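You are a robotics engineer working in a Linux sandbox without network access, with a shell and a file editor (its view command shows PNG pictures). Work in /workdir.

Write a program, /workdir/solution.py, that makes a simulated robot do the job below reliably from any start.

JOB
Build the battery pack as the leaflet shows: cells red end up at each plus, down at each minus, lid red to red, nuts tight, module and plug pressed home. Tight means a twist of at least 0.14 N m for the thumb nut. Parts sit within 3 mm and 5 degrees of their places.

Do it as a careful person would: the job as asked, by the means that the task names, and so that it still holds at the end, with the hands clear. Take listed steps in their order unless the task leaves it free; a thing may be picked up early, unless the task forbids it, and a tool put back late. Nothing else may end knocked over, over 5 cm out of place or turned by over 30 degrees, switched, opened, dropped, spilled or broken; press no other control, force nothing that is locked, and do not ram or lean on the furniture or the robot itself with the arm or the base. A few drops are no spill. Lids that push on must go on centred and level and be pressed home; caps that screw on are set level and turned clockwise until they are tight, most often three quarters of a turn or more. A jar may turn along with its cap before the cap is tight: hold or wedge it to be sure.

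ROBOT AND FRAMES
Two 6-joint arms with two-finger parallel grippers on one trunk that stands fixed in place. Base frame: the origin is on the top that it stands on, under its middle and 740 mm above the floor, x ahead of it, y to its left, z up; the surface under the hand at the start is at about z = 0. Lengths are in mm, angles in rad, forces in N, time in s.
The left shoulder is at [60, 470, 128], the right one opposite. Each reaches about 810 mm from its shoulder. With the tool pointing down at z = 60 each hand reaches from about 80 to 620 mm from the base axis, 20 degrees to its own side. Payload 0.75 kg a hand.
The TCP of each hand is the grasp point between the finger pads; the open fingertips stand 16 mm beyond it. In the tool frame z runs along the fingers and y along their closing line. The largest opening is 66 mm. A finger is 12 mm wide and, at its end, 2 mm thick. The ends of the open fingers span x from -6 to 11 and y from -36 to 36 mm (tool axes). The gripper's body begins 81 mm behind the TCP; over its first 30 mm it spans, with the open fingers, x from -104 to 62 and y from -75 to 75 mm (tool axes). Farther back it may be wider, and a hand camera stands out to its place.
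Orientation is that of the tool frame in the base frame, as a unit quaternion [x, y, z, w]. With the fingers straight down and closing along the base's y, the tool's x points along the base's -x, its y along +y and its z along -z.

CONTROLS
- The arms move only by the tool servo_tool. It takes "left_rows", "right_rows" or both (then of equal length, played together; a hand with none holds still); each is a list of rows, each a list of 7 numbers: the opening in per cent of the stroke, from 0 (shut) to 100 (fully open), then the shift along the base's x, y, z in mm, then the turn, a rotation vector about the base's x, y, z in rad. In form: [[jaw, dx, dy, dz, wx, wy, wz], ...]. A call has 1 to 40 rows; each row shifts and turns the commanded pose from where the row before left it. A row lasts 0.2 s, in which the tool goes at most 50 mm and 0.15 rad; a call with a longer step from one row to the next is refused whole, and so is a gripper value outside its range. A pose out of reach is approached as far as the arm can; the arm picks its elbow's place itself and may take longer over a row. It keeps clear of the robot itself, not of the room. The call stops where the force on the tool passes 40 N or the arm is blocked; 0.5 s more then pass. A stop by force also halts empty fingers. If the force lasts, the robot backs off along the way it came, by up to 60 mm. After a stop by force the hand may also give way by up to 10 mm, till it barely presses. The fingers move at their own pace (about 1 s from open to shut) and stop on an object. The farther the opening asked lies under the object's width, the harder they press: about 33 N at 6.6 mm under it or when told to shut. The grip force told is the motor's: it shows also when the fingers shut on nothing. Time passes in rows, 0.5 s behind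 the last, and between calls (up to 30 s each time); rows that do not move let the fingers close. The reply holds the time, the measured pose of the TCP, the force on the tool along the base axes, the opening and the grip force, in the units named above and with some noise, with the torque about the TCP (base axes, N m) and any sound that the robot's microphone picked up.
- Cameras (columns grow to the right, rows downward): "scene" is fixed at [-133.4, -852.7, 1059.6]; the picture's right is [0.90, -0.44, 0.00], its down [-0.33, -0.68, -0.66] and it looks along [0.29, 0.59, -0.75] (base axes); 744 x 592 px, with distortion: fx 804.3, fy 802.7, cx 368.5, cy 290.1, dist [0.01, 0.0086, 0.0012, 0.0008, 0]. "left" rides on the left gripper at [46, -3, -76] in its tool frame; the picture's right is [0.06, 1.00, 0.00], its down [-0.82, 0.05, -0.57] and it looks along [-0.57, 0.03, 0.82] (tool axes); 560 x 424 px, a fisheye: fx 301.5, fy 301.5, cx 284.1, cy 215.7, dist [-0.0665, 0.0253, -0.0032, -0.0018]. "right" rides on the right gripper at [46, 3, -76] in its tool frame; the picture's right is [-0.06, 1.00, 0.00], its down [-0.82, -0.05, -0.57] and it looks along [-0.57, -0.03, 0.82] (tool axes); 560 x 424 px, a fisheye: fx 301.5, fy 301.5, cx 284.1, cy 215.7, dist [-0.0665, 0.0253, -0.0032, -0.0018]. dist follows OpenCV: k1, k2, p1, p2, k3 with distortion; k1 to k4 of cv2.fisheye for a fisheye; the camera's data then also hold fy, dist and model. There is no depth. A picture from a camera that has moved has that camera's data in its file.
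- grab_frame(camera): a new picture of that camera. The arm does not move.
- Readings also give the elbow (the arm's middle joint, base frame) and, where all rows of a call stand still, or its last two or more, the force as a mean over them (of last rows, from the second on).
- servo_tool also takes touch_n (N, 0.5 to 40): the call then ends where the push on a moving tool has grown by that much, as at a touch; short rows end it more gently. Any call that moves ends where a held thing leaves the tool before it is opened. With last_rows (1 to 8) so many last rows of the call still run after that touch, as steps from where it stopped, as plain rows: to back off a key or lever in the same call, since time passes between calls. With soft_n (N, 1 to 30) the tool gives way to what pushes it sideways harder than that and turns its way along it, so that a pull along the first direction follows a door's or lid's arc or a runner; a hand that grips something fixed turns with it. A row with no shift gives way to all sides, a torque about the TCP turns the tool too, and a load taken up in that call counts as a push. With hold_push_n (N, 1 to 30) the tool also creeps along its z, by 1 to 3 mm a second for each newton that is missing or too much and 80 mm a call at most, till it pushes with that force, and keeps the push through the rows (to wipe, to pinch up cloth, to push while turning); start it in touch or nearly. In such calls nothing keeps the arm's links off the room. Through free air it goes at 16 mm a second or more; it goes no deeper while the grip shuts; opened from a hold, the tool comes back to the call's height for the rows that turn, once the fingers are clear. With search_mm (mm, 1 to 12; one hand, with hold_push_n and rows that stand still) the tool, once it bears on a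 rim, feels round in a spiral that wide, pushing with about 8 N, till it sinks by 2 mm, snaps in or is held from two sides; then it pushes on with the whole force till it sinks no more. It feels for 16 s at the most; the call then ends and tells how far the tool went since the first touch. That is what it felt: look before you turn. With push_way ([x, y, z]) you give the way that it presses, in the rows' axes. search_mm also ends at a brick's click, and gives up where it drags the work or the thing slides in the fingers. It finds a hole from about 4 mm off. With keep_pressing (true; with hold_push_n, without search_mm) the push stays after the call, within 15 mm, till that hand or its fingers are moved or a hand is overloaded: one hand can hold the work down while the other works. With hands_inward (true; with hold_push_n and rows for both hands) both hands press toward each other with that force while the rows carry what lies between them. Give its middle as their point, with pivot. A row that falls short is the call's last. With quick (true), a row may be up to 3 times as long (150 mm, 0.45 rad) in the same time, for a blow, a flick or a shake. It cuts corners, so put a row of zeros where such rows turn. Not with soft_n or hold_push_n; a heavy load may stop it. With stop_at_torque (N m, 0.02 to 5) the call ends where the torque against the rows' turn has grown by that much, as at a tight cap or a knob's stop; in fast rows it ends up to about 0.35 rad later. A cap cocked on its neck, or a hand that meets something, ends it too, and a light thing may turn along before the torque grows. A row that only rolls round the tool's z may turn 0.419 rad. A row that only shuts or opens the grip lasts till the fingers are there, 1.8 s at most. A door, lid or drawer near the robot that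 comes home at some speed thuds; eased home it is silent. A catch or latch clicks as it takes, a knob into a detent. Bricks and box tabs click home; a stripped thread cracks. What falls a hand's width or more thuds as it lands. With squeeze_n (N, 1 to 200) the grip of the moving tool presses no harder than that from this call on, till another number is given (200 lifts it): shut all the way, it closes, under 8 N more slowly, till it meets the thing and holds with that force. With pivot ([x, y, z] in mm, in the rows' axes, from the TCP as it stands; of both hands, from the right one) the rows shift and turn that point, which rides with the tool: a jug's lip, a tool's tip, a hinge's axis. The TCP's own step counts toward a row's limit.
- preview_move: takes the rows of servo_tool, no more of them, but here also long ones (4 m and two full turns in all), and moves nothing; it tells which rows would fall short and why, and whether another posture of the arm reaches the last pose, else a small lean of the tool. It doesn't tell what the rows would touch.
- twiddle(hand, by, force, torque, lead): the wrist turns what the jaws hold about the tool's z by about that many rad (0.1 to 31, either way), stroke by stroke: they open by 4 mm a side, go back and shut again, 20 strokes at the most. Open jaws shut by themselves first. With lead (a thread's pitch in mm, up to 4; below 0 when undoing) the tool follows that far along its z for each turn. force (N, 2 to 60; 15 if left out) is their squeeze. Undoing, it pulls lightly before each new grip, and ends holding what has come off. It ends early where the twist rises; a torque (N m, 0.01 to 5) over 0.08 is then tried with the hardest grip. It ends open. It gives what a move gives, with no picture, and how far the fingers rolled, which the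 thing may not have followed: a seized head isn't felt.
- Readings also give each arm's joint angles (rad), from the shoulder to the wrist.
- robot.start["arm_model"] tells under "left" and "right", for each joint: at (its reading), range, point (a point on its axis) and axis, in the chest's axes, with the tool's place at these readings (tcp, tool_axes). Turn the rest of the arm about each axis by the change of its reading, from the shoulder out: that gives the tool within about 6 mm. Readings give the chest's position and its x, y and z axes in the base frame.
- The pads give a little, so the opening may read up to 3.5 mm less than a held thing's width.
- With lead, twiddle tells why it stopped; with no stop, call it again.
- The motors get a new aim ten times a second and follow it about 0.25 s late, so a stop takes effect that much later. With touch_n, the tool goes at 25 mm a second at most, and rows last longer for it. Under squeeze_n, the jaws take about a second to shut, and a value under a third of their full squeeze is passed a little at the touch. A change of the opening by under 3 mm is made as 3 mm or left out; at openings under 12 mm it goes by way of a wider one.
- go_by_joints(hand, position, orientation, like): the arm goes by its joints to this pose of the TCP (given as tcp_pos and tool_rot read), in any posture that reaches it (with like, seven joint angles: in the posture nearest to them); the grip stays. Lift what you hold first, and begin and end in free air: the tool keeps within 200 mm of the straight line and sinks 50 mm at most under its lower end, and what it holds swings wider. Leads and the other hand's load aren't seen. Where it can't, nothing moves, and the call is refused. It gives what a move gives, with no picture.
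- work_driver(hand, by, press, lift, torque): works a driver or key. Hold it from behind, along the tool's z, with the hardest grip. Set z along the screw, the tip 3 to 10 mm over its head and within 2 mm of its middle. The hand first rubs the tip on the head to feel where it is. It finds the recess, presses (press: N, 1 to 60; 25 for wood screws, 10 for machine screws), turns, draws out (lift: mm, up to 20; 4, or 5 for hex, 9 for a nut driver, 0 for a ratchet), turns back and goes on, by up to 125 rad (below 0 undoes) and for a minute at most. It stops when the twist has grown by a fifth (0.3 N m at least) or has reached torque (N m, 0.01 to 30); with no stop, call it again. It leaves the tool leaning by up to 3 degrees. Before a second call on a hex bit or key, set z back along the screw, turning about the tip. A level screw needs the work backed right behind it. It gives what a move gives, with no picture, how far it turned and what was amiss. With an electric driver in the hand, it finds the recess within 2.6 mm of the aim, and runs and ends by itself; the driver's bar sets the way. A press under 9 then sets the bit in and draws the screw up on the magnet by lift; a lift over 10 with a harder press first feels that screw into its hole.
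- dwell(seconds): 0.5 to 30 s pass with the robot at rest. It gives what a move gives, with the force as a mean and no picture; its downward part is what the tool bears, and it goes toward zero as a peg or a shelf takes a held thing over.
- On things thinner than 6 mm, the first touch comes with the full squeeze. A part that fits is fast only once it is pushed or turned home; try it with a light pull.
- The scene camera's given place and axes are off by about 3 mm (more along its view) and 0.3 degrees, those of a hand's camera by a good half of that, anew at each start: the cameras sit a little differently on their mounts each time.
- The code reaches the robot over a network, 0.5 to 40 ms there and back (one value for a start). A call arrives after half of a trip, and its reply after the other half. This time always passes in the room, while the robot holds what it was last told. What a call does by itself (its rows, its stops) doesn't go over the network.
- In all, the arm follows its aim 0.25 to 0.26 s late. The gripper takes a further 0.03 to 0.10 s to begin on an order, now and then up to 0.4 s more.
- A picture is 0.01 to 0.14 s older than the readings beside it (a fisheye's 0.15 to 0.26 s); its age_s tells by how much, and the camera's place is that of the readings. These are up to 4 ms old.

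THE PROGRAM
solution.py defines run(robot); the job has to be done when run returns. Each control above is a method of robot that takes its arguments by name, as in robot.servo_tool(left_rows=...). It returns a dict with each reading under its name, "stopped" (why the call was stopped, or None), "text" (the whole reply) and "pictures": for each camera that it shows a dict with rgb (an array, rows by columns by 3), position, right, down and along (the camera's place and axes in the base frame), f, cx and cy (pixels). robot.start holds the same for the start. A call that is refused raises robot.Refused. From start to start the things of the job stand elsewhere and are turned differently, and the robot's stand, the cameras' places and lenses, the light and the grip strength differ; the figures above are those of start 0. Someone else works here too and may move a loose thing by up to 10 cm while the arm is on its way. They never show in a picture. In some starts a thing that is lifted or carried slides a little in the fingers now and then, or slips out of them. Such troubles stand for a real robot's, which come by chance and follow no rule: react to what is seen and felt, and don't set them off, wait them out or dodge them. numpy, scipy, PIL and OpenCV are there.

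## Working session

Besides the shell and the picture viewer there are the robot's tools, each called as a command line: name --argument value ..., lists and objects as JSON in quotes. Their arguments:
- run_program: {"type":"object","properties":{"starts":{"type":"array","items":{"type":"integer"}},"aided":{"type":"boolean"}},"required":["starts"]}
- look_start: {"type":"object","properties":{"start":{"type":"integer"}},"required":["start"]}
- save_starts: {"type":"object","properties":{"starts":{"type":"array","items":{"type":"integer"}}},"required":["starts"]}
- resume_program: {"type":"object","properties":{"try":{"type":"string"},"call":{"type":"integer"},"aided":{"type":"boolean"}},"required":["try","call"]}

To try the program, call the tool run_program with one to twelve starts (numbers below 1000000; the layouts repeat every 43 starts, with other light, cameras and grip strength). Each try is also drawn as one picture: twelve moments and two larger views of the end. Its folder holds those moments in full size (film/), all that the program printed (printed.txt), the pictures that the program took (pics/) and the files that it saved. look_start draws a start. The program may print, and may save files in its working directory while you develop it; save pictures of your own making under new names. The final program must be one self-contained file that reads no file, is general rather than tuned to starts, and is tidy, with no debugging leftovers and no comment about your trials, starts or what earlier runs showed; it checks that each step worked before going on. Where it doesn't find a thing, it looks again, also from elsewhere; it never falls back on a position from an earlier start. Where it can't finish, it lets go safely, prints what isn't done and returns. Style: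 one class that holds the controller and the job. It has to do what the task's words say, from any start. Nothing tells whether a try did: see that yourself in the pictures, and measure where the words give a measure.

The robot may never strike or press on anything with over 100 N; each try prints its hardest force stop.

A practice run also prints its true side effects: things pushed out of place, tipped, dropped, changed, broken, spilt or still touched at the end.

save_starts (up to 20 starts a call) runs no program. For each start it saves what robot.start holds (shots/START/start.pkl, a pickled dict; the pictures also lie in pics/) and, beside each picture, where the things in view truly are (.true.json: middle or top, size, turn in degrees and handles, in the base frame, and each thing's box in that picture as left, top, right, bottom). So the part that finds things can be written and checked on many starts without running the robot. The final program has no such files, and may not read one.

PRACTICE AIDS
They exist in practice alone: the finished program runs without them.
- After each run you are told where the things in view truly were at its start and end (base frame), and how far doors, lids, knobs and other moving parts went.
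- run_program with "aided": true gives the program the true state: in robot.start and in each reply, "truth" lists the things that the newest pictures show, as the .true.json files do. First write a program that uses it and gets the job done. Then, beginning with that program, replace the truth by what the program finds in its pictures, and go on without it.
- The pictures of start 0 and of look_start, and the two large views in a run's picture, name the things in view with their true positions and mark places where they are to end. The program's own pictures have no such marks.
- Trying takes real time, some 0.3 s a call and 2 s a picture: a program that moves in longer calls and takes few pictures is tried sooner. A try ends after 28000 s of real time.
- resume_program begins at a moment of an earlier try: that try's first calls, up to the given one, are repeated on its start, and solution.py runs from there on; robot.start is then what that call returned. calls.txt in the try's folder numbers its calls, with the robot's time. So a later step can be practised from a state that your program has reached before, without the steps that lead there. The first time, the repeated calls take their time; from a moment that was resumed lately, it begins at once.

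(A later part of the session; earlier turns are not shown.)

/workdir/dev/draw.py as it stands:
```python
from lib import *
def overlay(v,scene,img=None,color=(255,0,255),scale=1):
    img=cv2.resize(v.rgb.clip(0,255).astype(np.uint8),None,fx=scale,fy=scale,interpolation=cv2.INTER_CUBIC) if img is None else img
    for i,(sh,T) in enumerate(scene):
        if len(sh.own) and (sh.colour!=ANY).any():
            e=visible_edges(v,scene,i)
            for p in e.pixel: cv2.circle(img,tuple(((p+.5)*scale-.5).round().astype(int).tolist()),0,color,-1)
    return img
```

run_program --starts '[0,1,3,4,5,6,7,10]' --aided true

```text
start 0: the program ran to its end; ended at 714 s after 340 calls; force stops 0; side effects: none; picture: runs/031_start0/film.png
truly, at the start (base frame, mm): cell cradle middle [189.0, -118.0, 45.0], turned -142.0 degrees; teal cell middle [322.0, 80.0, 38.0], turned -102.0 degrees; teal cell middle [291.0, 126.0, 38.0], turned -52.0 degrees; teal cell middle [275.0, 51.0, 38.0], turned -2.0 degrees; teal cell middle [283.0, 88.0, 38.0], turned 48.0 degrees; teal cell middle [416.0, 187.0, 9.0], turned 7.0 degrees; teal cell middle [314.0, 43.0, 38.0], turned 148.0 degrees; yellow cell spacer middle [152.0, -316.0, 6.0], turned 172.0 degrees; contact lid middle [302.0, -353.0, 10.0], turned -79.0 degrees; thumb nut middle [352.0, -140.0, 8.0], turned -102.0 degrees; thumb nut middle [327.0, -214.0, 8.0], turned 97.0 degrees; blue protection module middle [121.0, 251.0, 9.0], turned -33.0 degrees; orange link plug middle [393.0, -369.0, 6.0], turned -44.0 degrees; cell stand middle [303.0, 84.0, 10.0], turned -102.0 degrees; battery pack leaflet middle [558.0, -91.0, 133.0], turned -84.0 degrees
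truly, at the end (base frame, mm): cell cradle middle [189.0, -117.0, 45.0], turned -142.0 degrees; teal cell middle [198.0, -110.0, 43.0], turned -67.0 degrees; teal cell middle [146.0, -151.0, 43.0], turned -94.0 degrees; teal cell middle [232.0, -84.0, 43.0], turned -177.0 degrees; teal cell middle [180.0, -124.0, 43.0], turned 7.0 degrees; teal cell middle [163.0, -138.0, 43.0], turned 112.0 degrees; teal cell middle [215.0, -97.0, 43.0], turned 108.0 degrees; yellow cell spacer middle [189.0, -117.0, 69.0], turned 38.0 degrees; contact lid middle [189.0, -117.0, 85.0], turned -143.0 degrees; thumb nut middle [439.0, 34.0, 10.0], turned 8.0 degrees; thumb nut middle [264.0, -46.0, 12.0], turned -169.0 degrees; blue protection module middle [121.0, 251.0, 9.0], turned -33.0 degrees; orange link plug middle [393.0, -369.0, 6.0], turned -44.0 degrees; cell stand middle [301.0, 81.0, 10.0], turned -100.0 degrees; battery pack leaflet middle [558.0, -91.0, 133.0], turned -84.0 degrees
^^^^^^^^^^^
<run_path>.Impasse: repeated: the nut is not where it was

5 setbacks; real 383 s

start 1: the program ran to its end; ended at 1272 s after 639 calls; force stops 0; side effects: none; picture: runs/031_start1/film.png
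truly, at the start (base frame, mm): cell cradle middle [200.0, -100.0, 45.0], turned -177.0 degrees; teal cell middle [258.0, 29.0, 38.0], turned -125.0 degrees; teal cell middle [248.0, 83.0, 38.0], turned -75.0 degrees; teal cell middle [204.0, 21.0, 38.0], turned -25.0 degrees; teal cell middle [226.0, 52.0, 38.0], turned 25.0 degrees; teal cell middle [204.0, 166.0, 9.0], turned 87.0 degrees; teal cell middle [236.0, -2.0, 38.0], turned 125.0 degrees; yellow cell spacer middle [85.0, -253.0, 6.0], turned -137.0 degrees; contact lid middle [265.0, -348.0, 10.0], turned -114.0 degrees; thumb nut middle [368.0, -69.0, 8.0], turned 21.0 degrees; thumb nut middle [381.0, -160.0, 8.0], turned 61.0 degrees; blue protection module middle [94.0, 305.0, 9.0], turned -17.0 degrees; orange link plug middle [357.0, -276.0, 6.0], turned 13.0 degrees; cell stand middle [242.0, 40.0, 10.0], turned -125.0 degrees; battery pack leaflet middle [549.0, -175.0, 133.0], turned -95.0 degrees
truly, at the end (base frame, mm): cell cradle middle [201.0, -104.0, 45.0], turned 180.0 degrees; teal cell middle [256.0, -104.0, 42.0], turned -135.0 degrees; teal cell middle [146.0, -104.0, 42.0], turned -145.0 degrees; teal cell middle [212.0, -104.0, 42.0], turned 145.0 degrees; teal cell middle [190.0, -104.0, 42.0], turned -30.0 degrees; teal cell middle [168.0, -104.0, 42.0], turned -171.0 degrees; teal cell middle [234.0, -104.0, 42.0], turned 55.0 degrees; yellow cell spacer middle [201.0, -103.0, 69.0], turned 180.0 degrees; contact lid middle [202.0, -103.0, 84.0], turned -180.0 degrees; thumb nut middle [280.0, -104.0, 93.0], turned 22.0 degrees; thumb nut middle [122.0, -104.0, 93.0], turned 141.0 degrees; blue protection module middle [223.0, -103.0, 95.0], turned -180.0 degrees; orange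 link plug middle [165.0, -104.0, 102.0], turned -180.0 degrees; battery pack leaflet middle [549.0, -175.0, 133.0], turned -95.0 degrees
2 setbacks; real 791 s

start 3: the program ran to its end; ended at 1507 s after 783 calls; force stops 0; side effects: none; picture: runs/031_start3/film.png
truly, at the start (base frame, mm): cell cradle middle [184.0, -7.0, 45.0], turned -169.0 degrees; teal cell middle [97.0, 120.0, 38.0], turned -130.0 degrees; teal cell middle [90.0, 175.0, 38.0], turned -80.0 degrees; teal cell middle [66.0, 146.0, 38.0], turned 20.0 degrees; teal cell middle [196.0, 341.0, 9.0], turned -158.0 degrees; teal cell middle [72.0, 91.0, 38.0], turned 120.0 degrees; yellow cell spacer middle [28.0, -227.0, 6.0], turned 96.0 degrees; contact lid middle [191.0, -201.0, 10.0], turned -95.0 degrees; thumb nut middle [261.0, -185.0, 8.0], turned 4.0 degrees; thumb nut middle [289.0, -118.0, 8.0], turned -99.0 degrees; blue protection module middle [267.0, 276.0, 9.0], turned -169.0 degrees; orange link plug middle [240.0, -114.0, 6.0], turned -4.0 degrees; battery pack leaflet middle [480.0, 143.0, 133.0], turned -100.0 degrees; cell stand middle [81.0, 133.0, 10.0], turned -130.0 degrees
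truly, at the end (base frame, mm): cell cradle middle [183.0, -8.0, 45.0], turned -168.0 degrees; teal cell middle [194.0, -6.0, 42.0], turned 73.0 degrees; teal cell middle [130.0, -20.0, 42.0], turned -163.0 degrees; teal cell middle [237.0, 4.0, 42.0], turned 158.0 degrees; teal cell middle [172.0, -10.0, 42.0], turned 162.0 degrees; teal cell middle [151.0, -15.0, 42.0], turned 8.0 degrees; teal cell middle [215.0, -1.0, 42.0], turned -142.0 degrees; yellow cell spacer middle [183.0, -8.0, 69.0], turned 12.0 degrees; contact lid middle [183.0, -9.0, 84.0], turned -167.0 degrees; thumb nut middle [260.0, 8.0, 93.0], turned -53.0 degrees; thumb nut middle [106.0, -25.0, 93.0], turned -51.0 degrees; blue protection module middle [205.0, -4.0, 95.0], turned -167.0 degrees; orange link plug middle [148.0, -16.0, 102.0], turned -167.0 degrees; battery pack leaflet middle [480.0, 143.0, 133.0], turned -100.0 degrees
5 setbacks; real 927 s

start 4: the program ran to its end; ended at 1232 s after 628 calls; force stops 0; side effects: none; picture: runs/031_start4/film.png
truly, at the start (base frame, mm): cell cradle middle [246.0, 34.0, 45.0], turned -90.0 degrees; teal cell middle [184.0, 251.0, 38.0], turned -65.0 degrees; teal cell middle [131.0, 268.0, 38.0], turned -15.0 degrees; teal cell middle [164.0, 200.0, 38.0], turned 35.0 degrees; teal cell middle [148.0, 234.0, 38.0], turned 85.0 degrees; teal cell middle [289.0, 329.0, 9.0], turned 11.0 degrees; teal cell middle [200.0, 217.0, 38.0], turned -175.0 degrees; yellow cell spacer middle [119.0, -115.0, 6.0], turned -44.0 degrees; contact lid middle [282.0, -250.0, 10.0], turned -81.0 degrees; thumb nut middle [324.0, -80.0, 8.0], turned 117.0 degrees; thumb nut middle [340.0, -219.0, 8.0], turned -103.0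 degrees; blue protection module middle [287.0, 454.0, 9.0], turned 109.0 degrees; orange link plug middle [464.0, -217.0, 6.0], turned -162.0 degrees; battery pack leaflet middle [550.0, 44.0, 133.0], turned -94.0 degrees; cell stand middle [166.0, 243.0, 10.0], turned -65.0 degrees
truly, at the end (base frame, mm): cell cradle middle [253.0, 32.0, 45.0], turned -92.0 degrees; teal cell middle [253.0, 43.0, 42.0], turned 147.0 degrees; teal cell middle [254.0, 65.0, 42.0], turned -40.0 degrees; teal cell middle [255.0, 87.0, 42.0], turned 53.0 degrees; teal cell middle [251.0, -23.0, 42.0], turned 56.0 degrees; teal cell middle [251.0, -1.0, 42.0], turned -25.0 degrees; teal cell middle [252.0, 21.0, 42.0], turned 144.0 degrees; yellow cell spacer middle [253.0, 32.0, 69.0], turned 88.0 degrees; contact lid middle [252.0, 32.0, 84.0], turned -92.0 degrees; thumb nut middle [250.0, -47.0, 93.0], turned 158.0 degrees; thumb nut middle [256.0, 111.0, 93.0], turned -3.0 degrees; blue protection module middle [253.0, 54.0, 95.0], turned -91.0 degrees; orange link plug middle [251.0, -4.0, 102.0], turned 88.0 degrees; cell stand middle [166.0, 243.0, 10.0], turned -64.0 degrees
0 setbacks; real 768 s

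start 5: the program ran to its end; ended at 741 s after 348 calls; force stops 0; side effects: pack nut on the floor; picture: runs/031_start5/film.png
truly, at the start (base frame, mm): cell cradle middle [229.0, -11.0, 45.0], turned 39.0 degrees; teal cell middle [177.0, 232.0, 38.0], turned -105.0 degrees; teal cell middle [149.0, 279.0, 38.0], turned -55.0 degrees; teal cell middle [246.0, 163.0, 9.0], turned 73.0 degrees; teal cell middle [139.0, 242.0, 38.0], turned 45.0 degrees; teal cell middle [187.0, 268.0, 38.0], turned 95.0 degrees; teal cell middle [167.0, 195.0, 38.0], turned 145.0 degrees; yellow cell spacer middle [27.0, -161.0, 6.0], turned -92.0 degrees; contact lid middle [293.0, -288.0, 10.0], turned -50.0 degrees; thumb nut middle [399.0, -74.0, 8.0], turned -21.0 degrees; thumb nut middle [408.0, -133.0, 8.0], turned -155.0 degrees; blue protection module middle [326.0, 205.0, 9.0], turned -46.0 degrees; orange link plug middle [426.0, -282.0, 6.0], turned 143.0 degrees; battery pack leaflet middle [552.0, 9.0, 133.0], turned -86.0 degrees; cell stand middle [158.0, 237.0, 10.0], turned -105.0 degrees
truly, at the end (base frame, mm): cell cradle middle [229.0, -11.0, 45.0], turned 39.0 degrees; teal cell middle [220.0, -18.0, 43.0], turned -111.0 degrees; teal cell middle [272.0, 25.0, 43.0], turned 44.0 degrees; teal cell middle [255.0, 10.0, 43.0], turned 48.0 degrees; teal cell middle [238.0, -4.0, 43.0], turned 9.0 degrees; teal cell middle [186.0, -45.0, 43.0], turned -76.0 degrees; teal cell middle [204.0, -31.0, 43.0], turned 63.0 degrees; yellow cell spacer middle [229.0, -11.0, 69.0], turned -141.0 degrees; contact lid middle [229.0, -11.0, 85.0], turned 39.0 degrees; thumb nut middle [408.0, -133.0, 8.0], turned -155.0 degrees; blue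 protection module middle [326.0, 205.0, 9.0], turned -46.0 degrees; orange link plug middle [426.0, -282.0, 6.0], turned 143.0 degrees; cell stand middle [158.0, 237.0, 10.0], turned -105.0 degrees
.parts if part.local is None))
<run_path>.Impasse: can't find the nut

1 setbacks; real 377 s

start 6: the program ran to its end; ended at 958 s after 489 calls; force stops 0; side effects: none; picture: runs/031_start6/film.png
truly, at the start (base frame, mm): cell cradle middle [175.0, -32.0, 45.0], turned 36.0 degrees; teal cell middle [183.0, 227.0, 38.0], turned -61.0 degrees; teal cell middle [130.0, 241.0, 38.0], turned -11.0 degrees; teal cell middle [166.0, 175.0, 38.0], turned 39.0 degrees; teal cell middle [148.0, 208.0, 38.0], turned 89.0 degrees; teal cell middle [314.0, 200.0, 9.0], turned -22.0 degrees; teal cell middle [201.0, 194.0, 38.0], turned -171.0 degrees; yellow cell spacer middle [75.0, -234.0, 6.0], turned -88.0 degrees; contact lid middle [274.0, -249.0, 10.0], turned -103.0 degrees; thumb nut middle [322.0, -89.0, 8.0], turned 83.0 degrees; thumb nut middle [351.0, -261.0, 8.0], turned 27.0 degrees; blue protection module middle [314.0, 397.0, 9.0], turned -98.0 degrees; orange link plug middle [462.0, -280.0, 6.0], turned 48.0 degrees; battery pack leaflet middle [507.0, 24.0, 133.0], turned -94.0 degrees; cell stand middle [166.0, 218.0, 10.0], turned -61.0 degrees
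truly, at the end (base frame, mm): cell cradle middle [175.0, -33.0, 45.0], turned 36.0 degrees; teal cell middle [130.0, -66.0, 42.0], turned -178.0 degrees; teal cell middle [219.0, -1.0, 43.0], turned 21.0 degrees; teal cell middle [201.0, -14.0, 43.0], turned 37.0 degrees; yellow cell spacer middle [174.0, -33.0, 69.0], turned -144.0 degrees; contact lid middle [175.0, -33.0, 84.0], turned 37.0 degrees; thumb nut middle [204.0, 53.0, 10.0], turned 144.0 degrees; thumb nut middle [111.0, -80.0, 93.0], turned 48.0 degrees; blue protection module middle [314.0, 397.0, 9.0], turned -98.0 degrees; orange link plug middle [462.0, -280.0, 6.0], turned 48.0 degrees; cell stand middle [165.0, 218.0, 10.0], turned -61.0 degrees; battery pack leaflet middle [507.0, 24.0, 133.0], turned -94.0 degrees
^^^^^^^^^^^
<run_path>.Impasse: repeated: the nut is not where it was

4 setbacks; real 541 s

start 7: the program ran to its end; ended at 336 s after 177 calls; force stops 0; side effects: none; picture: runs/031_start7/film.png
truly, at the start (base frame, mm): cell cradle middle [241.0, 64.0, 45.0], turned 63.0 degrees; teal cell middle [331.0, 300.0, 9.0], turned 168.0 degrees; teal cell middle [221.0, 322.0, 38.0], turned -44.0 degrees; teal cell middle [216.0, 246.0, 38.0], turned 6.0 degrees; teal cell middle [219.0, 284.0, 38.0], turned 56.0 degrees; teal cell middle [261.0, 319.0, 38.0], turned 106.0 degrees; teal cell middle [256.0, 243.0, 38.0], turned 156.0 degrees; yellow cell spacer middle [120.0, -54.0, 6.0], turned 92.0 degrees; contact lid middle [223.0, -165.0, 10.0], turned -108.0 degrees; thumb nut middle [344.0, -61.0, 8.0], turned -90.0 degrees; thumb nut middle [419.0, -108.0, 8.0], turned -54.0 degrees; blue protection module middle [287.0, 465.0, 9.0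], turned -44.0 degrees; orange link plug middle [427.0, -158.0, 6.0], turned -31.0 degrees; battery pack leaflet middle [495.0, 144.0, 133.0], turned -86.0 degrees; cell stand middle [239.0, 283.0, 10.0], turned -94.0 degrees
truly, at the end (base frame, mm): cell cradle middle [241.0, 64.0, 45.0], turned 63.0 degrees; teal cell middle [257.0, 93.0, 43.0], turned 154.0 degrees; teal cell middle [237.0, 54.0, 43.0], turned 28.0 degrees; teal cell middle [246.0, 73.0, 43.0], turned 33.0 degrees; teal cell middle [217.0, 15.0, 43.0], turned -3.0 degrees; teal cell middle [227.0, 34.0, 43.0], turned 88.0 degrees; yellow cell spacer middle [120.0, -54.0, 6.0], turned 92.0 degrees; contact lid middle [223.0, -165.0, 10.0], turned -108.0 degrees; thumb nut middle [344.0, -61.0, 8.0], turned -90.0 degrees; thumb nut middle [419.0, -108.0, 8.0], turned -54.0 degrees; orange link plug middle [427.0, -158.0, 6.0], turned -31.0 degrees; cell stand middle [239.0, 283.0, 10.0], turned -94.0 degrees; battery pack leaflet middle [495.0, 144.0, 133.0], turned -86.0 degrees
^^^^^^^^^
<run_path>.Impasse: repeated: no clear way for the left arm

4 setbacks; real 205 s

start 10: the program ran to its end; ended at 535 s after 282 calls; force stops 0; side effects: none; picture: runs/031_start10/film.png
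truly, at the start (base frame, mm): cell cradle middle [442.0, 349.0, 45.0], turned -53.0 degrees; teal cell middle [163.0, 184.0, 38.0], turned -91.0 degrees; teal cell middle [124.0, 223.0, 38.0], turned -41.0 degrees; teal cell middle [122.0, 147.0, 38.0], turned 9.0 degrees; teal cell middle [123.0, 185.0, 38.0], turned 59.0 degrees; teal cell middle [164.0, 222.0, 38.0], turned 109.0 degrees; teal cell middle [162.0, 146.0, 38.0], turned 159.0 degrees; yellow cell spacer middle [232.0, -4.0, 6.0], turned -128.0 degrees; contact lid middle [220.0, -249.0, 10.0], turned -113.0 degrees; thumb nut middle [324.0, -118.0, 8.0], turned 17.0 degrees; thumb nut middle [326.0, -221.0, 8.0], turned 154.0 degrees; blue protection module middle [305.0, 366.0, 9.0], turned 19.0 degrees; orange link plug middle [364.0, -309.0, 6.0], turned 126.0 degrees; battery pack leaflet middle [528.0, -28.0, 133.0], turned -95.0 degrees; cell stand middle [143.0, 185.0, 10.0], turned -91.0 degrees
truly, at the end (base frame, mm): cell cradle middle [442.0, 349.0, 45.0], turned -53.0 degrees; teal cell middle [462.0, 323.0, 43.0], turned -173.0 degrees; teal cell middle [476.0, 305.0, 43.0], turned -18.0 degrees; teal cell middle [409.0, 393.0, 43.0], turned 93.0 degrees; teal cell middle [449.0, 340.0, 43.0], turned 97.0 degrees; teal cell middle [436.0, 358.0, 43.0], turned 27.0 degrees; teal cell middle [422.0, 376.0, 43.0], turned -178.0 degrees; yellow cell spacer middle [442.0, 349.0, 69.0], turned -53.0 degrees; contact lid middle [443.0, 349.0, 85.0], turned -53.0 degrees; thumb nut middle [324.0, -168.0, 8.0], turned 16.0 degrees; thumb nut middle [326.0, -221.0, 8.0], turned 154.0 degrees; blue protection module middle [305.0, 366.0, 9.0], turned 19.0 degrees; orange link plug middle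 [364.0, -309.0, 6.0], turned 126.0 degrees; cell stand middle [143.0, 184.0, 10.0], turned -91.0 degrees
^^^^^^^^^
<run_path>.Impasse: repeated: no clear way for the left arm

5 setbacks; real 314 s
```

```bash
cd /workdir/dev; export OMP_NUM_THREADS=1; cat sm.py; python sm.py 031 6
```

```text
# sm.py run-prefix : short summary of each start's log
import glob,re,sys
for d in sorted(glob.glob(f'/workdir/runs/{sys.argv[1]}*'),key=lambda d:int(d.split('start')[1])):
    out=[];step=''
    for l in open(d+'/log.txt'):
        n=l.split(' ')[0]
        if 'checkpoint' in l: step=re.sub(r'put a cell into socket |put on the |press in the |thumb |pull | tight again','',l.split('checkpoint ')[1].strip())
        elif 'SETBACK' in l: out.append(f'[{n} {step}] '+l.split('SETBACK ')[1].strip()[:110])
        elif 'heard' in l and not re.search(r"\['heard: snap'\]",l): out.append(f'[{n} {step}] '+re.search(r"heard[^']*",l)[0])
        elif re.match(r'\S*(Error|Impasse|Refused|NoWay)',l): out.append(l.strip()[:150])
    print(d.split('/')[-1],n,step,'|',' ; '.join(out[:int(sys.argv[2]) if len(sys.argv)>2 else 8]))
031_start0 
 set on nut 1 | [190 spacer] the cradle is not where it was ; [267 set on nut 1] heard: thud ; [269 set on nut 1] the nut is not where it was ; [296 set on nut 1] heard: thud ; [298 set on nut 1] the nut is not where it was ; [327 tighten nut 1] the nut is not where it was
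031_start1 638 plug | [222 spacer] the cradle is not where it was ; [290 set on nut 1] the nut is not where it was
031_start3 782 plug | [568 nut 1] the left arm was stopped: stopped in row 5 (left hand): the held thing left the tool; the commanded pose is no ; [591 nut 1] the left arm was stopped: stopped in row 4 (left hand): the held thing left the tool; the commanded pose is no ; [616 nut 1] the left arm was stopped: stopped in row 5 (left hand): the held thing left the tool; the commanded pose is no ; [651 nut 1] the left arm was stopped: stopped in row 4 (left hand): the held thing left the tool; the commanded pose is no ; [696 module] the module is not where it was
031_start4 626 plug | 
031_start5 
 set on nut 1 | [282 set on nut 1] heard: thud ; [283 set on nut 1] heard: thud, thud ; [284 set on nut 1] the nut is not where it was ; <run_path>.Impasse: can't find the nut
031_start6 
 set on nut 2 | [317 set on nut 1] heard: thud ; [319 set on nut 1] the nut is not where it was ; [474 set on nut 2] heard: thud ; [476 set on nut 2] the nut is not where it was ; [482 set on nut 2] the nut is not where it was ; [489 set on nut 2] the nut is not where it was
031_start7 
 spacer | [174 spacer] no clear way for the left arm ; [175 spacer] no clear way for the left arm ; [176 spacer] no clear way for the left arm ; [177 spacer] no clear way for the left arm ; <run_path>.NoWay: no clear way for the left arm ; <run_path>.Impasse: repeated: no clear way for the left arm
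031_start10 
 set on nut 1 | [273 set on nut 1] the nut is not where it was ; [279 set on nut 1] no clear way for the left arm ; [280 set on nut 1] no clear way for the left arm ; [281 set on nut 1] no clear way for the left arm ; [282 set on nut 1] no clear way for the left arm ; <run_path>.NoWay: no clear way for the left arm
```

```bash
cd /workdir/runs; sed -n '/checkpoint set on thumb nut 1/,$p' 031_start0/log.txt | cut -c1-220 | head -90
```

```text
235 == checkpoint set on thumb nut 1
238    fit r 0.7mm 0.29deg cr0:0.75 st1:0.92 sp8:1.00 li9:0.84 pl13:0.85 0.1s
238   spot r nu10 True 1.00 [ 348. -137.    0.] [ 4. -3. -0.]
238    fit r 0.2mm 0.05deg cr0:0.74 st1:0.93 sp8:1.00 li9:0.91 nu10:1.00 pl13:0.81 0.1s
238 == checkpoint set on thumb nut 1
240    fit r 0.5mm 0.13deg cr0:0.54 st1:0.89 sp8:0.95 li9:0.59 mo12:0.17 pl13:0.93 0.2s
240   spot r nu11 False 0.22
240    fit r 0.2mm 0.03deg cr0:0.54 st1:0.90 sp8:0.94 li9:0.65 mo12:0.17 pl13:0.90 0.1s
242   spot s nu11 False 0.22
242    fit s 0.7mm 0.03deg cr0:0.32 st1:0.72 sp8:0.35 li9:0.50 nu10:0.96 mo12:0.49 pl13:0.90 0.1s
244    fit r 0.4mm 0.11deg cr0:0.53 st1:0.94 sp8:0.88 li9:0.65 mo12:0.07 pl13:0.90 0.2s
244   spot r nu11 False 0.22
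244    fit r 0.2mm 0.03deg cr0:0.55 st1:0.93 sp8:0.86 li9:0.65 mo12:0.07 pl13:0.87 0.1s
246    fit r 0.5mm 0.13deg cr0:0.65 st1:0.96 sp8:0.98 li9:0.84 nu10:0.98 pl13:0.95 0.2s
246   spot r nu11 True 0.98 [ 323. -211.    0.] [ 4. -3. -0.]
246    fit r 0.2mm 0.02deg cr0:0.65 st1:0.97 sp8:0.98 li9:0.84 nu10:0.98 nu11:0.98 pl13:0.95 0.1s
246 == checkpoint set on thumb nut 1
248    fit r 0.2mm 0.06deg cr0:0.44 ce2:0.50 ce3:0.57 ce4:0.82 ce5:0.83 ce7:0.56 sp8:0.96 li9:0.87 nu10:1.00 pl13:0.89 0.3s
248   spot r nu11 True 1.00 [ 323. -210.    0.] [ 4. -4. -0.]
248    fit r 0.1mm 0.01deg cr0:0.44 ce2:0.50 ce3:0.57 ce4:0.82 ce5:0.83 ce7:0.56 sp8:0.96 li9:0.87 nu10:1.00 nu11:0.97 pl13:0.89 0.2s
248 == checkpoint set on thumb nut 1
248   choose nu11 right -1.0 0.13 direct
251    fit r 0.9mm 0.06deg cr0:0.30 nu10:0.88 nu11:0.82 0.2s
251   seen nu11 0.82 0.88 1410
253    fit r 0.8mm 0.17deg cr0:0.27 nu10:0.79 nu11:0.88 0.1s
253   seen nu11 0.88 0.87 2183
255   nudge [-0.2 -0.4 -0.7] F [-1. -2.  0.] w 31.9
256   set_jaw F [-1. -2.  3.] w 19.1
258    fit r 0.4mm 0.07deg cr0:0.30 nu10:0.75 nu11:0.91 0.1s
258   seen nu11 0.91 0.78 3020
260    fit r 0.7mm 0.22deg cr0:0.86 st1:0.86 li9:0.77 nu10:0.90 nu11:0.91 0.2s
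260   seen nu11 0.91 0.78 3027
260   seen cr0 0.86 0.96 3388
262    fit r 0.4mm 0.11deg cr0:0.95 st1:0.84 li9:0.78 nu10:0.86 nu11:0.70 0.2s
262   seen nu11 0.70 0.76 3029
262    fit r 0.0mm 0.00deg cr0:0.96 st1:0.84 li9:0.79 nu10:0.86 nu11:0.70 0.2s
262   seen nu11 0.70 0.76 2993
262   seen cr0 0.96 0.97 3440
264   nudge [0.2 0.3 4.5] F [1. 3. 5.] w 19.1
265    fit r 0.2mm 0.06deg cr0:0.93 st1:0.89 sp8:1.00 li9:0.79 nu10:0.84 nu11:0.76 0.2s
265   seen nu11 0.76 0.75 2997
265   seen cr0 0.93 0.97 3770
265   lower True [1.1 2.1]
266   nudge [-0.3 -0.9  0.5] F [-1.  0.  3.] w 19.1
267 ! servo_tool ['heard: thud'] None
269    fit r 0.5mm 0.07deg cr0:0.67 st1:0.95 sp8:1.00 li9:0.77 nu10:0.94 nu11:0.07 0.1s
269   seen cr0 0.67 0.97 2818
269   seen nu11 0.07 0.16 1728 NOT [ 19.  19. -86.]
269   spot r nu11 False 0.22
269    fit r 0.2mm 0.03deg cr0:0.67 st1:0.96 sp8:1.00 li9:0.82 nu10:0.94 0.1s
269 SETBACK the nut is not where it was
271   spot s nu11 False 0.22
271    fit s 0.7mm 0.02deg cr0:0.33 st1:0.71 sp8:0.33 li9:0.52 nu10:0.96 mo12:0.49 pl13:0.93 0.1s
274    fit r 0.8mm 0.13deg cr0:0.81 st1:0.91 sp8:0.49 li9:0.62 mo12:0.41 0.2s
274   spot r nu11 True 0.85 [260. -41.   0.] [ 4. -5.  4.]
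274    fit r 0.2mm 0.02deg cr0:0.87 st1:0.92 sp8:0.41 li9:0.66 nu11:0.77 mo12:0.43 0.1s
274 == checkpoint set on thumb nut 1
276    fit r 0.6mm 0.15deg cr0:0.81 st1:0.87 sp8:0.36 li9:0.54 mo12:0.34 0.1s
276   spot r nu11 True 0.82 [259. -40.   0.] [ 5. -6.  4.]
276    fit r 0.2mm 0.03deg cr0:0.88 st1:0.89 sp8:0.37 li9:0.54 nu11:0.49 mo12:0.34 0.2s
276 == checkpoint set on thumb nut 1
276   choose nu10 right -1.0 0.14 direct
279    fit r 1.1mm 0.31deg cr0:0.64 ce3:0.79 sp8:0.38 li9:0.75 nu10:0.74 nu11:0.44 0.1s
279   seen nu10 0.74 0.89 1408
281    fit r 0.7mm 0.09deg cr0:0.60 nu10:0.86 nu11:0.18 0.1s
281   seen nu10 0.86 0.88 2264
283   nudge [0.4 0.9 1.3] F [0. 0. 1.] w 31.9
284   set_jaw F [ 0. -1.  4.] w 19.4
286    fit r 0.3mm 0.20deg cr0:0.66 ce3:0.60 nu10:0.90 nu11:0.19 0.1s
286   seen nu10 0.90 0.83 2993
288    fit r 0.4mm 0.13deg cr0:0.82 st1:0.98 sp8:1.00 li9:0.78 nu10:0.79 0.2s
288   seen nu10 0.79 0.81 3030
288   seen cr0 0.82 0.95 3096
290    fit r 0.4mm 0.01deg cr0:0.68 st1:0.94 sp8:1.00 li9:0.80 nu10:0.65 0.2s
290   seen nu10 0.65 0.75 3042
290    fit r 0.0mm 0.00deg cr0:0.68 st1:0.94 sp8:1.00 li9:0.80 nu10:0.64 0.2s
290   seen nu10 0.64 0.74 3108
290   seen cr0 0.68 0.97 3844
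292   nudge [ 0.2 -0.1  0.3] F [ 1.  4. -0.] w 19.4
293   nudge [0.6 0.7 4.4] F [0. 0. 9.] w 19.4
294    fit r 0.1mm 0.07deg cr0:0.94 st1:0.99 sp8:1.00 li9:0.77 nu10:0.63 0.2s
294   seen nu10 0.63 0.74 3121
294   seen cr0 0.94 0.95 3760
294   lower True [1.6 2.4]
295   nudge [-0.1 -0.8  0.5] F [-1. -1.  5.] w 19.4
296 ! servo_tool ['heard: thud'] None
298    fit r 0.5mm 0.09deg cr0:0.71 st1:0.99 sp8:1.00 li9:0.83 nu10:0.07 0.1s
298   seen cr0 0.71 0.97 2447
298   seen nu10 0.07 0.30 1773 NOT [ 20.  18. -86.]
298   spot r nu10 True 0.95 [265. -16.   0.] [ 9. -2.  2.]
```

```bash
cd /workdir/runs; sed -n '/checkpoint set on thumb nut 1/,$p' 031_start5/log.txt | cut -c1-220 | head -30; echo; sed -n '/checkpoint set on thumb nut 1/,$p' 031_start4/log.txt | cut -c1-220 | head -40; cat ../dev/rel.py ../dev/pv.py ../dev/pz.py
```

```text
255 == checkpoint set on thumb nut 1
258    fit r 0.4mm 0.21deg cr0:0.61 nu11:1.00 pl13:0.91 0.1s
258   spot r nu10 True 1.00 [ 407. -133.    0.] [ 1.  0. -0.]
258    fit r 0.4mm 0.07deg cr0:0.61 nu10:1.00 nu11:1.00 pl13:0.91 0.1s
258 == checkpoint set on thumb nut 1
260    fit r 0.4mm 0.15deg cr0:0.55 nu10:1.00 pl13:1.00 0.0s
260   spot r nu11 True 1.00 [399. -74.   0.] [-0.  0. -0.]
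260    fit r 0.7mm 0.10deg cr0:0.91 nu10:0.99 nu11:1.00 pl13:1.00 0.1s
260 == checkpoint set on thumb nut 1
260   choose nu11 right -1.0 0.18 direct
263    fit r 0.8mm 0.15deg cr0:0.64 ce2:0.87 ce5:0.80 nu10:0.86 nu11:0.81 0.1s
263   seen nu11 0.81 0.90 1288
265    fit r 1.3mm 0.10deg cr0:0.49 nu10:0.75 nu11:0.70 0.1s
265   seen nu11 0.70 0.87 2043
267   nudge [-0.8  0.7  0.7] F [ 0. -2.  2.] w 32.0
268   set_jaw F [-0. -2.  3.] w 19.1
270    fit r 1.1mm 0.19deg cr0:0.65 ce2:0.86 sp8:0.72 nu10:0.86 nu11:0.76 0.1s
270   seen nu11 0.76 0.74 2742
272    fit r 0.5mm 0.21deg cr0:0.93 st1:0.78 sp8:0.84 li9:0.84 nu10:0.88 nu11:0.81 0.2s
272   seen nu11 0.81 0.79 2757
272   seen cr0 0.93 0.83 7445
274    fit r 0.3mm 0.02deg cr0:0.92 st1:0.81 sp8:0.90 li9:0.70 nu10:0.69 nu11:0.83 0.3s
274   seen nu11 0.83 0.77 2767
274   seen cr0 0.92 0.85 8638
276   nudge [-1.2  0.3 -0.3] F [ 1.  4. -1.] w 19.1
277   nudge [-0.3 -1.  -0.5] F [ 1.  4. -0.] w 19.1
278   nudge [-0.2 -0.7 -0.4] F [-2. -2. -2.] w 19.1
279   nudge [0.5 1.7 4.9] F [-1.  0.  9.] w 19.1
280    fit r 0.2mm 0.07deg cr0:0.85 st1:0.86 sp8:0.75 li9:0.66 nu11:0.78 0.2s
280   seen nu11 0.78 0.83 2765

246 == checkpoint set on thumb nut 1
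249    fit r 0.8mm 0.11deg cr0:0.52 sp8:0.79 li9:0.86 mo12:0.44 pl13:0.86 0.3s
249   spot r nu10 True 1.00 [329. -85.   0.] [-5.  5. -0.]
249    fit r 0.2mm 0.05deg cr0:0.62 sp8:0.79 li9:0.90 nu10:1.00 mo12:0.44 pl13:0.84 0.1s
249 == checkpoint set on thumb nut 1
251    fit r 0.2mm 0.16deg cr0:0.71 sp8:0.91 pl13:0.96 0.1s
251   spot r nu11 True 1.00 [ 345. -223.    0.] [-5.  4. -0.]
251    fit r 0.3mm 0.04deg cr0:0.71 sp8:0.91 nu11:1.00 pl13:0.88 0.1s
251 == checkpoint set on thumb nut 1
251   choose nu11 right -0.97 0.41 direct
254    fit r 1.0mm 0.07deg nu11:1.00 0.0s
254   seen nu11 1.00 0.92 1200
256    fit r 0.7mm 0.03deg nu11:0.90 0.0s
256   seen nu11 0.90 0.92 1907
258   nudge [ 0.5 -0.2 -0.2] F [-1.  1.  1.] w 31.9
259   set_jaw F [-2.  1.  2.] w 19.3
261    fit r 0.0mm 0.00deg nu11:0.94 0.0s
261   seen nu11 0.94 0.69 2608
264    fit r 1.1mm 0.31deg cr0:0.80 st1:0.79 li9:0.58 nu11:0.82 0.2s
264   seen nu11 0.82 0.67 2610
264   seen cr0 0.80 0.92 4933
266    fit r 0.7mm 0.12deg cr0:0.85 st1:0.78 li9:0.49 nu11:0.78 0.3s
266   seen nu11 0.78 0.68 2605
266   seen cr0 0.85 0.91 4694
268   nudge [-0.5  0.1 -1.3] F [1. 3. 6.] w 19.0
269   nudge [-0.5  0.   5.1] F [-2. -5.  3.] w 19.0
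270   nudge [-0.5  0.2  5.1] F [1. 1. 7.] w 19.0
270   lower False [0.5 3.1]
272    fit r 0.6mm 0.09deg cr0:0.89 st1:0.75 sp8:0.03 li9:0.54 nu11:0.76 0.2s
272   seen nu11 0.76 0.69 2555
272   seen cr0 0.89 0.90 4869
274   nudge [-0.6  0.3  0.1] F [4. 9. 0.] w 19.0
275   nudge [-0.8  1.1  4.5] F [2. 9. 2.] w 19.0
276    fit r 0.3mm 0.03deg cr0:0.93 st1:0.75 li9:0.56 nu11:0.69 0.4s
276   seen nu11 0.69 0.74 2546
276   seen cr0 0.93 0.91 5153
276   lower True [0.4 3. ]
277   nudge [-0.8 -0.5 -0.3] F [ 2.  6. -1.] w 19.0
280    fit r 0.3mm 0.13deg cr0:0.96 st1:0.83 li9:0.66 nu10:1.00 nu11:0.93 0.2s
280   seen cr0 0.96 0.94 7176
# rel.py run childidx parentidx from to : estimated and true pose of child in parent at each picture
from pv import *
r='../runs/'+sys.argv[1];ci,pi,a,z=map(int,sys.argv[2:6])
for n,name,k,rep in load(r+'/calls.pkl'):
    if name=='grab_frame' and a<=n<=z and os.path.exists(f'{r}/post_{n}.pkl'):
        b,_=revive(f'{r}/post_{n}.pkl');c,p=b.parts[ci],b.parts[pi]
        if c not in b.known(): continue
        e=inverse(b.where(p))@b.where(c);T={}
        for q in (c,p):
            t=[t for t in rep.get('truth',[]) if TRUE_KIND.get(t['name'])==q.kind]
            if t: T[q]=min(t,key=lambda t:length(np.array(t['centre'])-b.where(q)[:3,3]))
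        s=''
        if len(T)==2:
            d=turn(-Z*np.radians(T[p]['yaw']))@(np.array(T[c]['centre'])-T[p]['centre'])+p.shape.middle;s='true %s yaw %d tilt %d'%(d.round(1),(T[c]['yaw']-T[p]['yaw']+180)%360-180,T[c]['tilt'])
        J=adjoint(inverse(b.where(c)))@(b.motion(c)-b.motion(p));sd=np.sqrt(np.diag(J@b.covariance@J.T))*[1,1,1,57,57,57]
        print(n,apply(e,c.shape.middle).round(1),np.degrees(untwist(e)[3:]).round(1),'sd',sd.round(1),s)
# pv.py run call... : pictures of these calls with the model drawn in
from draw import *
import json,glob
def view_at(r,n,tag='post'):
    b,_=revive(f'{r}/{tag}_{n}.pkl');L=load(r+'/calls.pkl');gr=[(c[0],c[2]['camera']) for c in L if c[1]=='grab_frame'];cam=dict(gr)[n]
    fs=sorted(f for f in glob.glob(r+'/pics/*.png') if not os.path.basename(f).startswith('000'));f=fs[len(fs)-len(gr)+[g[0] for g in gr].index(n)]
    p=json.load(open(f[:-4]+'.json'));p['rgb']=cv2.imread(f)[...,::-1];h=b.scene_camera if cam=='scene' else b.hands[cam=='right']
    v=make_view(p) if cam=='scene' else make_view(p,h.mount,h.opening);v.hand=h;v.camera=b.where(h)@h.mount;return b,v
if __name__=='__main__':
    T=[]
    for a in sys.argv[1:]:
        if not a.isdigit(): r='../runs/'+a;continue
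        b,v=view_at(r,int(a),'post' if os.path.exists(f'{r}/post_{a}.pkl') else 'pre');img=cv2.resize(overlay(v,b.scene()),(560,424));cv2.putText(img,r[8:]+' '+a,(3,14),0,.5,(255,255,0),1);T.append(img)
    k=min(3,len(T)) if len(T)!=4 else 2;T+=[0*T[0]]*(-len(T)%k)
    cv2.imwrite('m1.png',np.vstack([np.hstack(T[i:i+k]) for i in range(0,len(T),k)])[...,::-1])
# pz.py run call... : zoom round the fingertips
from pv import *
T=[];Zm=int(os.environ.get('Z',3))
for a in sys.argv[1:]:
    if not a.isdigit(): r='../runs/'+a;continue
    b,v=view_at(r,int(a),'post' if os.path.exists(f'{r}/post_{a}.pkl') else 'pre');v.rgb=255*(v.rgb/255).clip(0,1)**.7;img=cv2.getRectSubPix(overlay(v,b.scene(),scale=Zm),(500,600),(284.*Zm,float(os.environ.get('CY',140))*Zm));cv2.putText(img,r[8:]+' '+a,(3,14),0,.5,(255,255,0),1);T.append(img)
k=min(3,len(T));T+=[0*T[0]]*(-len(T)%k)
cv2.imwrite('m1.png',np.vstack([np.hstack(T[i:i+k]) for i in range(0,len(T),k)])[...,::-1])
```

```bash
cd /workdir/dev; export OMP_NUM_THREADS=1; python rel.py 031_start0 11 0 258 270;  python rel.py 031_start0 10 0 286 298; python rel.py 031_start5 11 0 270 284; python rel.py 031_start4 11 0 262 281; Z=4 python pz.py 031_start0 262 265 294 031_start5 280 031_start4 276 280; grep -h "lower\|thud" ../runs/031*/log.txt | awk '$1>250' | head -60 | tr '\n' ';'
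```

```text
258 [-46.8 161.2  42.7] [   3.5   -0.1 -160.3] sd [0.5 0.4 0.5 1.  0.9 0.1] true [-46.1 160.3  43.5] yaw -120 tilt 1
260 [-78.9   0.  133.1] [   1.2    0.3 -150.4] sd [0.4 0.3 0.4 0.9 0.7 0.1] true [-79.1  -0.4 133.5] yaw -110 tilt 2
262 [-80.4  -2.1 108.4] [   2.5    0.3 -150.1] sd [0.5 0.3 0.6 0.8 0.9 0.1] true [-80.3  -2.  107.5] yaw -110 tilt 3
265 [-80.   -0.5  99.6] [  -0.8   -0.1 -150. ] sd [0.4 0.3 0.4 0.8 0.7 0.1] true [-80.5  -0.6  99.5] yaw -110 tilt 6
286 [-113.4  118.    41.6] [   3.2    0.1 -164.7] sd [0.5 0.4 0.6 1.  0.8 0.1] true [-112.8  117.2   43.5] yaw 40 tilt 1
288 [-81.4   0.2 132.8] [   1.4    0.2 -150.2] sd [0.4 0.3 0.4 0.9 0.7 0.1] true [-81.3   0.  133.5] yaw 55 tilt 2
290 [-77.8  -0.1 107. ] [   3.     0.9 -149.7] sd [0.5 0.3 0.5 0.8 0.9 0.1] true [-77.7  -0.3 106.5] yaw 55 tilt 3
294 [-80.7  -0.3  99.7] [  -1.1   -1.  -150. ] sd [0.4 0.3 0.4 0.7 0.7 0.1] true [-80.5  -0.6  99.5] yaw 55 tilt 6
298 [-126.1  -26.2    8. ] [  0.  -0. 164.] sd [0.4 0.4 0.1 0.1 0.1 0.2] true [-128.   -25.7   10.5] yaw 86 tilt 54
270 [  91.5 -154.9   44.7] [-0.3  1.3 20.8] sd [0.5 0.4 0.5 1.  0.9 0.1] true [  92.3 -154.5   45.5] yaw -59 tilt 1
272 [-78.8  -0.5 130.7] [-0.   1.1 45.3] sd [0.4 0.3 0.4 0.9 0.8 0.1] true [-78.1  -1.1 129.5] yaw -34 tilt 1
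274 [-80.    0.5 108.8] [-0.3  0.8 44.8] sd [0.3 0.3 0.4 0.8 0.7 0.1] true [-79.1   0.9 107.5] yaw -35 tilt 2
280 [-77.5   0.7 100.4] [ 0.5 -1.4 45.3] sd [0.3 0.3 0.4 0.8 0.6 0.1] true [-76.3   1.2  99.5] yaw -34 tilt 2
264 [-77.9   1.3 131.7] [0.2 0.3 0.3] sd [0.3 0.4 0.5 0.8 0.8 0.1] true [-77.    1.  128.5] yaw -167 tilt 3
266 [-80.8   0.3 107.9] [ 0.1  0.6 -0.1] sd [0.3 0.3 0.5 0.8 0.8 0.1] true [-80.    0.  105.5] yaw -167 tilt 3
272 [-78.8   0.3 105. ] [ 0.  -0.3  0.4] sd [0.3 0.3 0.5 0.7 0.7 0.1] true [-78.   -1.  102.5] yaw -167 tilt 1
276 [-79.5   0.2 100.4] [0.1 0.7 0.1] sd [0.3 0.3 0.5 0.7 0.7 0.1] true [-79.   -1.   98.5] yaw -167 tilt 0
280 [-79.8   0.1  99.8] [-0.3 -0.1 -0. ] sd [0.3 0.3 0.9 0.9 0.9 0. ] true [-79.   -1.   98.5] yaw -167 tilt 0
265   lower True [1.1 2.1];267 ! servo_tool ['heard: thud'] None;294   lower True [1.6 2.4];296 ! servo_tool ['heard: thud'] None;319   lower True [1.6 1.8];255   lower True [0.6 1.1];278   lower True [0.3 2.2];314   lower True [0.9 2.5];429   lower True [1.2 2.8];577   lower True [1.4 1.2];259   lower True [0.6 1.2];260   lower False [0.7 3.9];266   lower False [ 3.5 16.6];275   lower True [0.5 2.4];304   lower True [1.1 2.3];430   lower False [1.5 3.6];436   lower False [2.8 4.2];445   lower True [0.7 2.7];749   lower True [2.1 0.2];270   lower False [0.5 3.1];276   lower True [0.4 3. ];401   lower True [0.6 1.6];591   lower True [2.4 0.6];251   lower True [0.7 1.2];280   lower True [1.7 3. ];282 ! servo_tool ['heard: thud'] None;283 ! servo_tool ['heard: thud, thud'] None;263   lower True [0.4 3.3];287   lower True [0.9 1.4];315   lower True [3.1 3.1];317 ! servo_tool ['heard: thud'] None;353   lower True [1.  2.4];472   lower True [0.8 1. ];474 ! servo_tool ['heard: thud'] None;
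```

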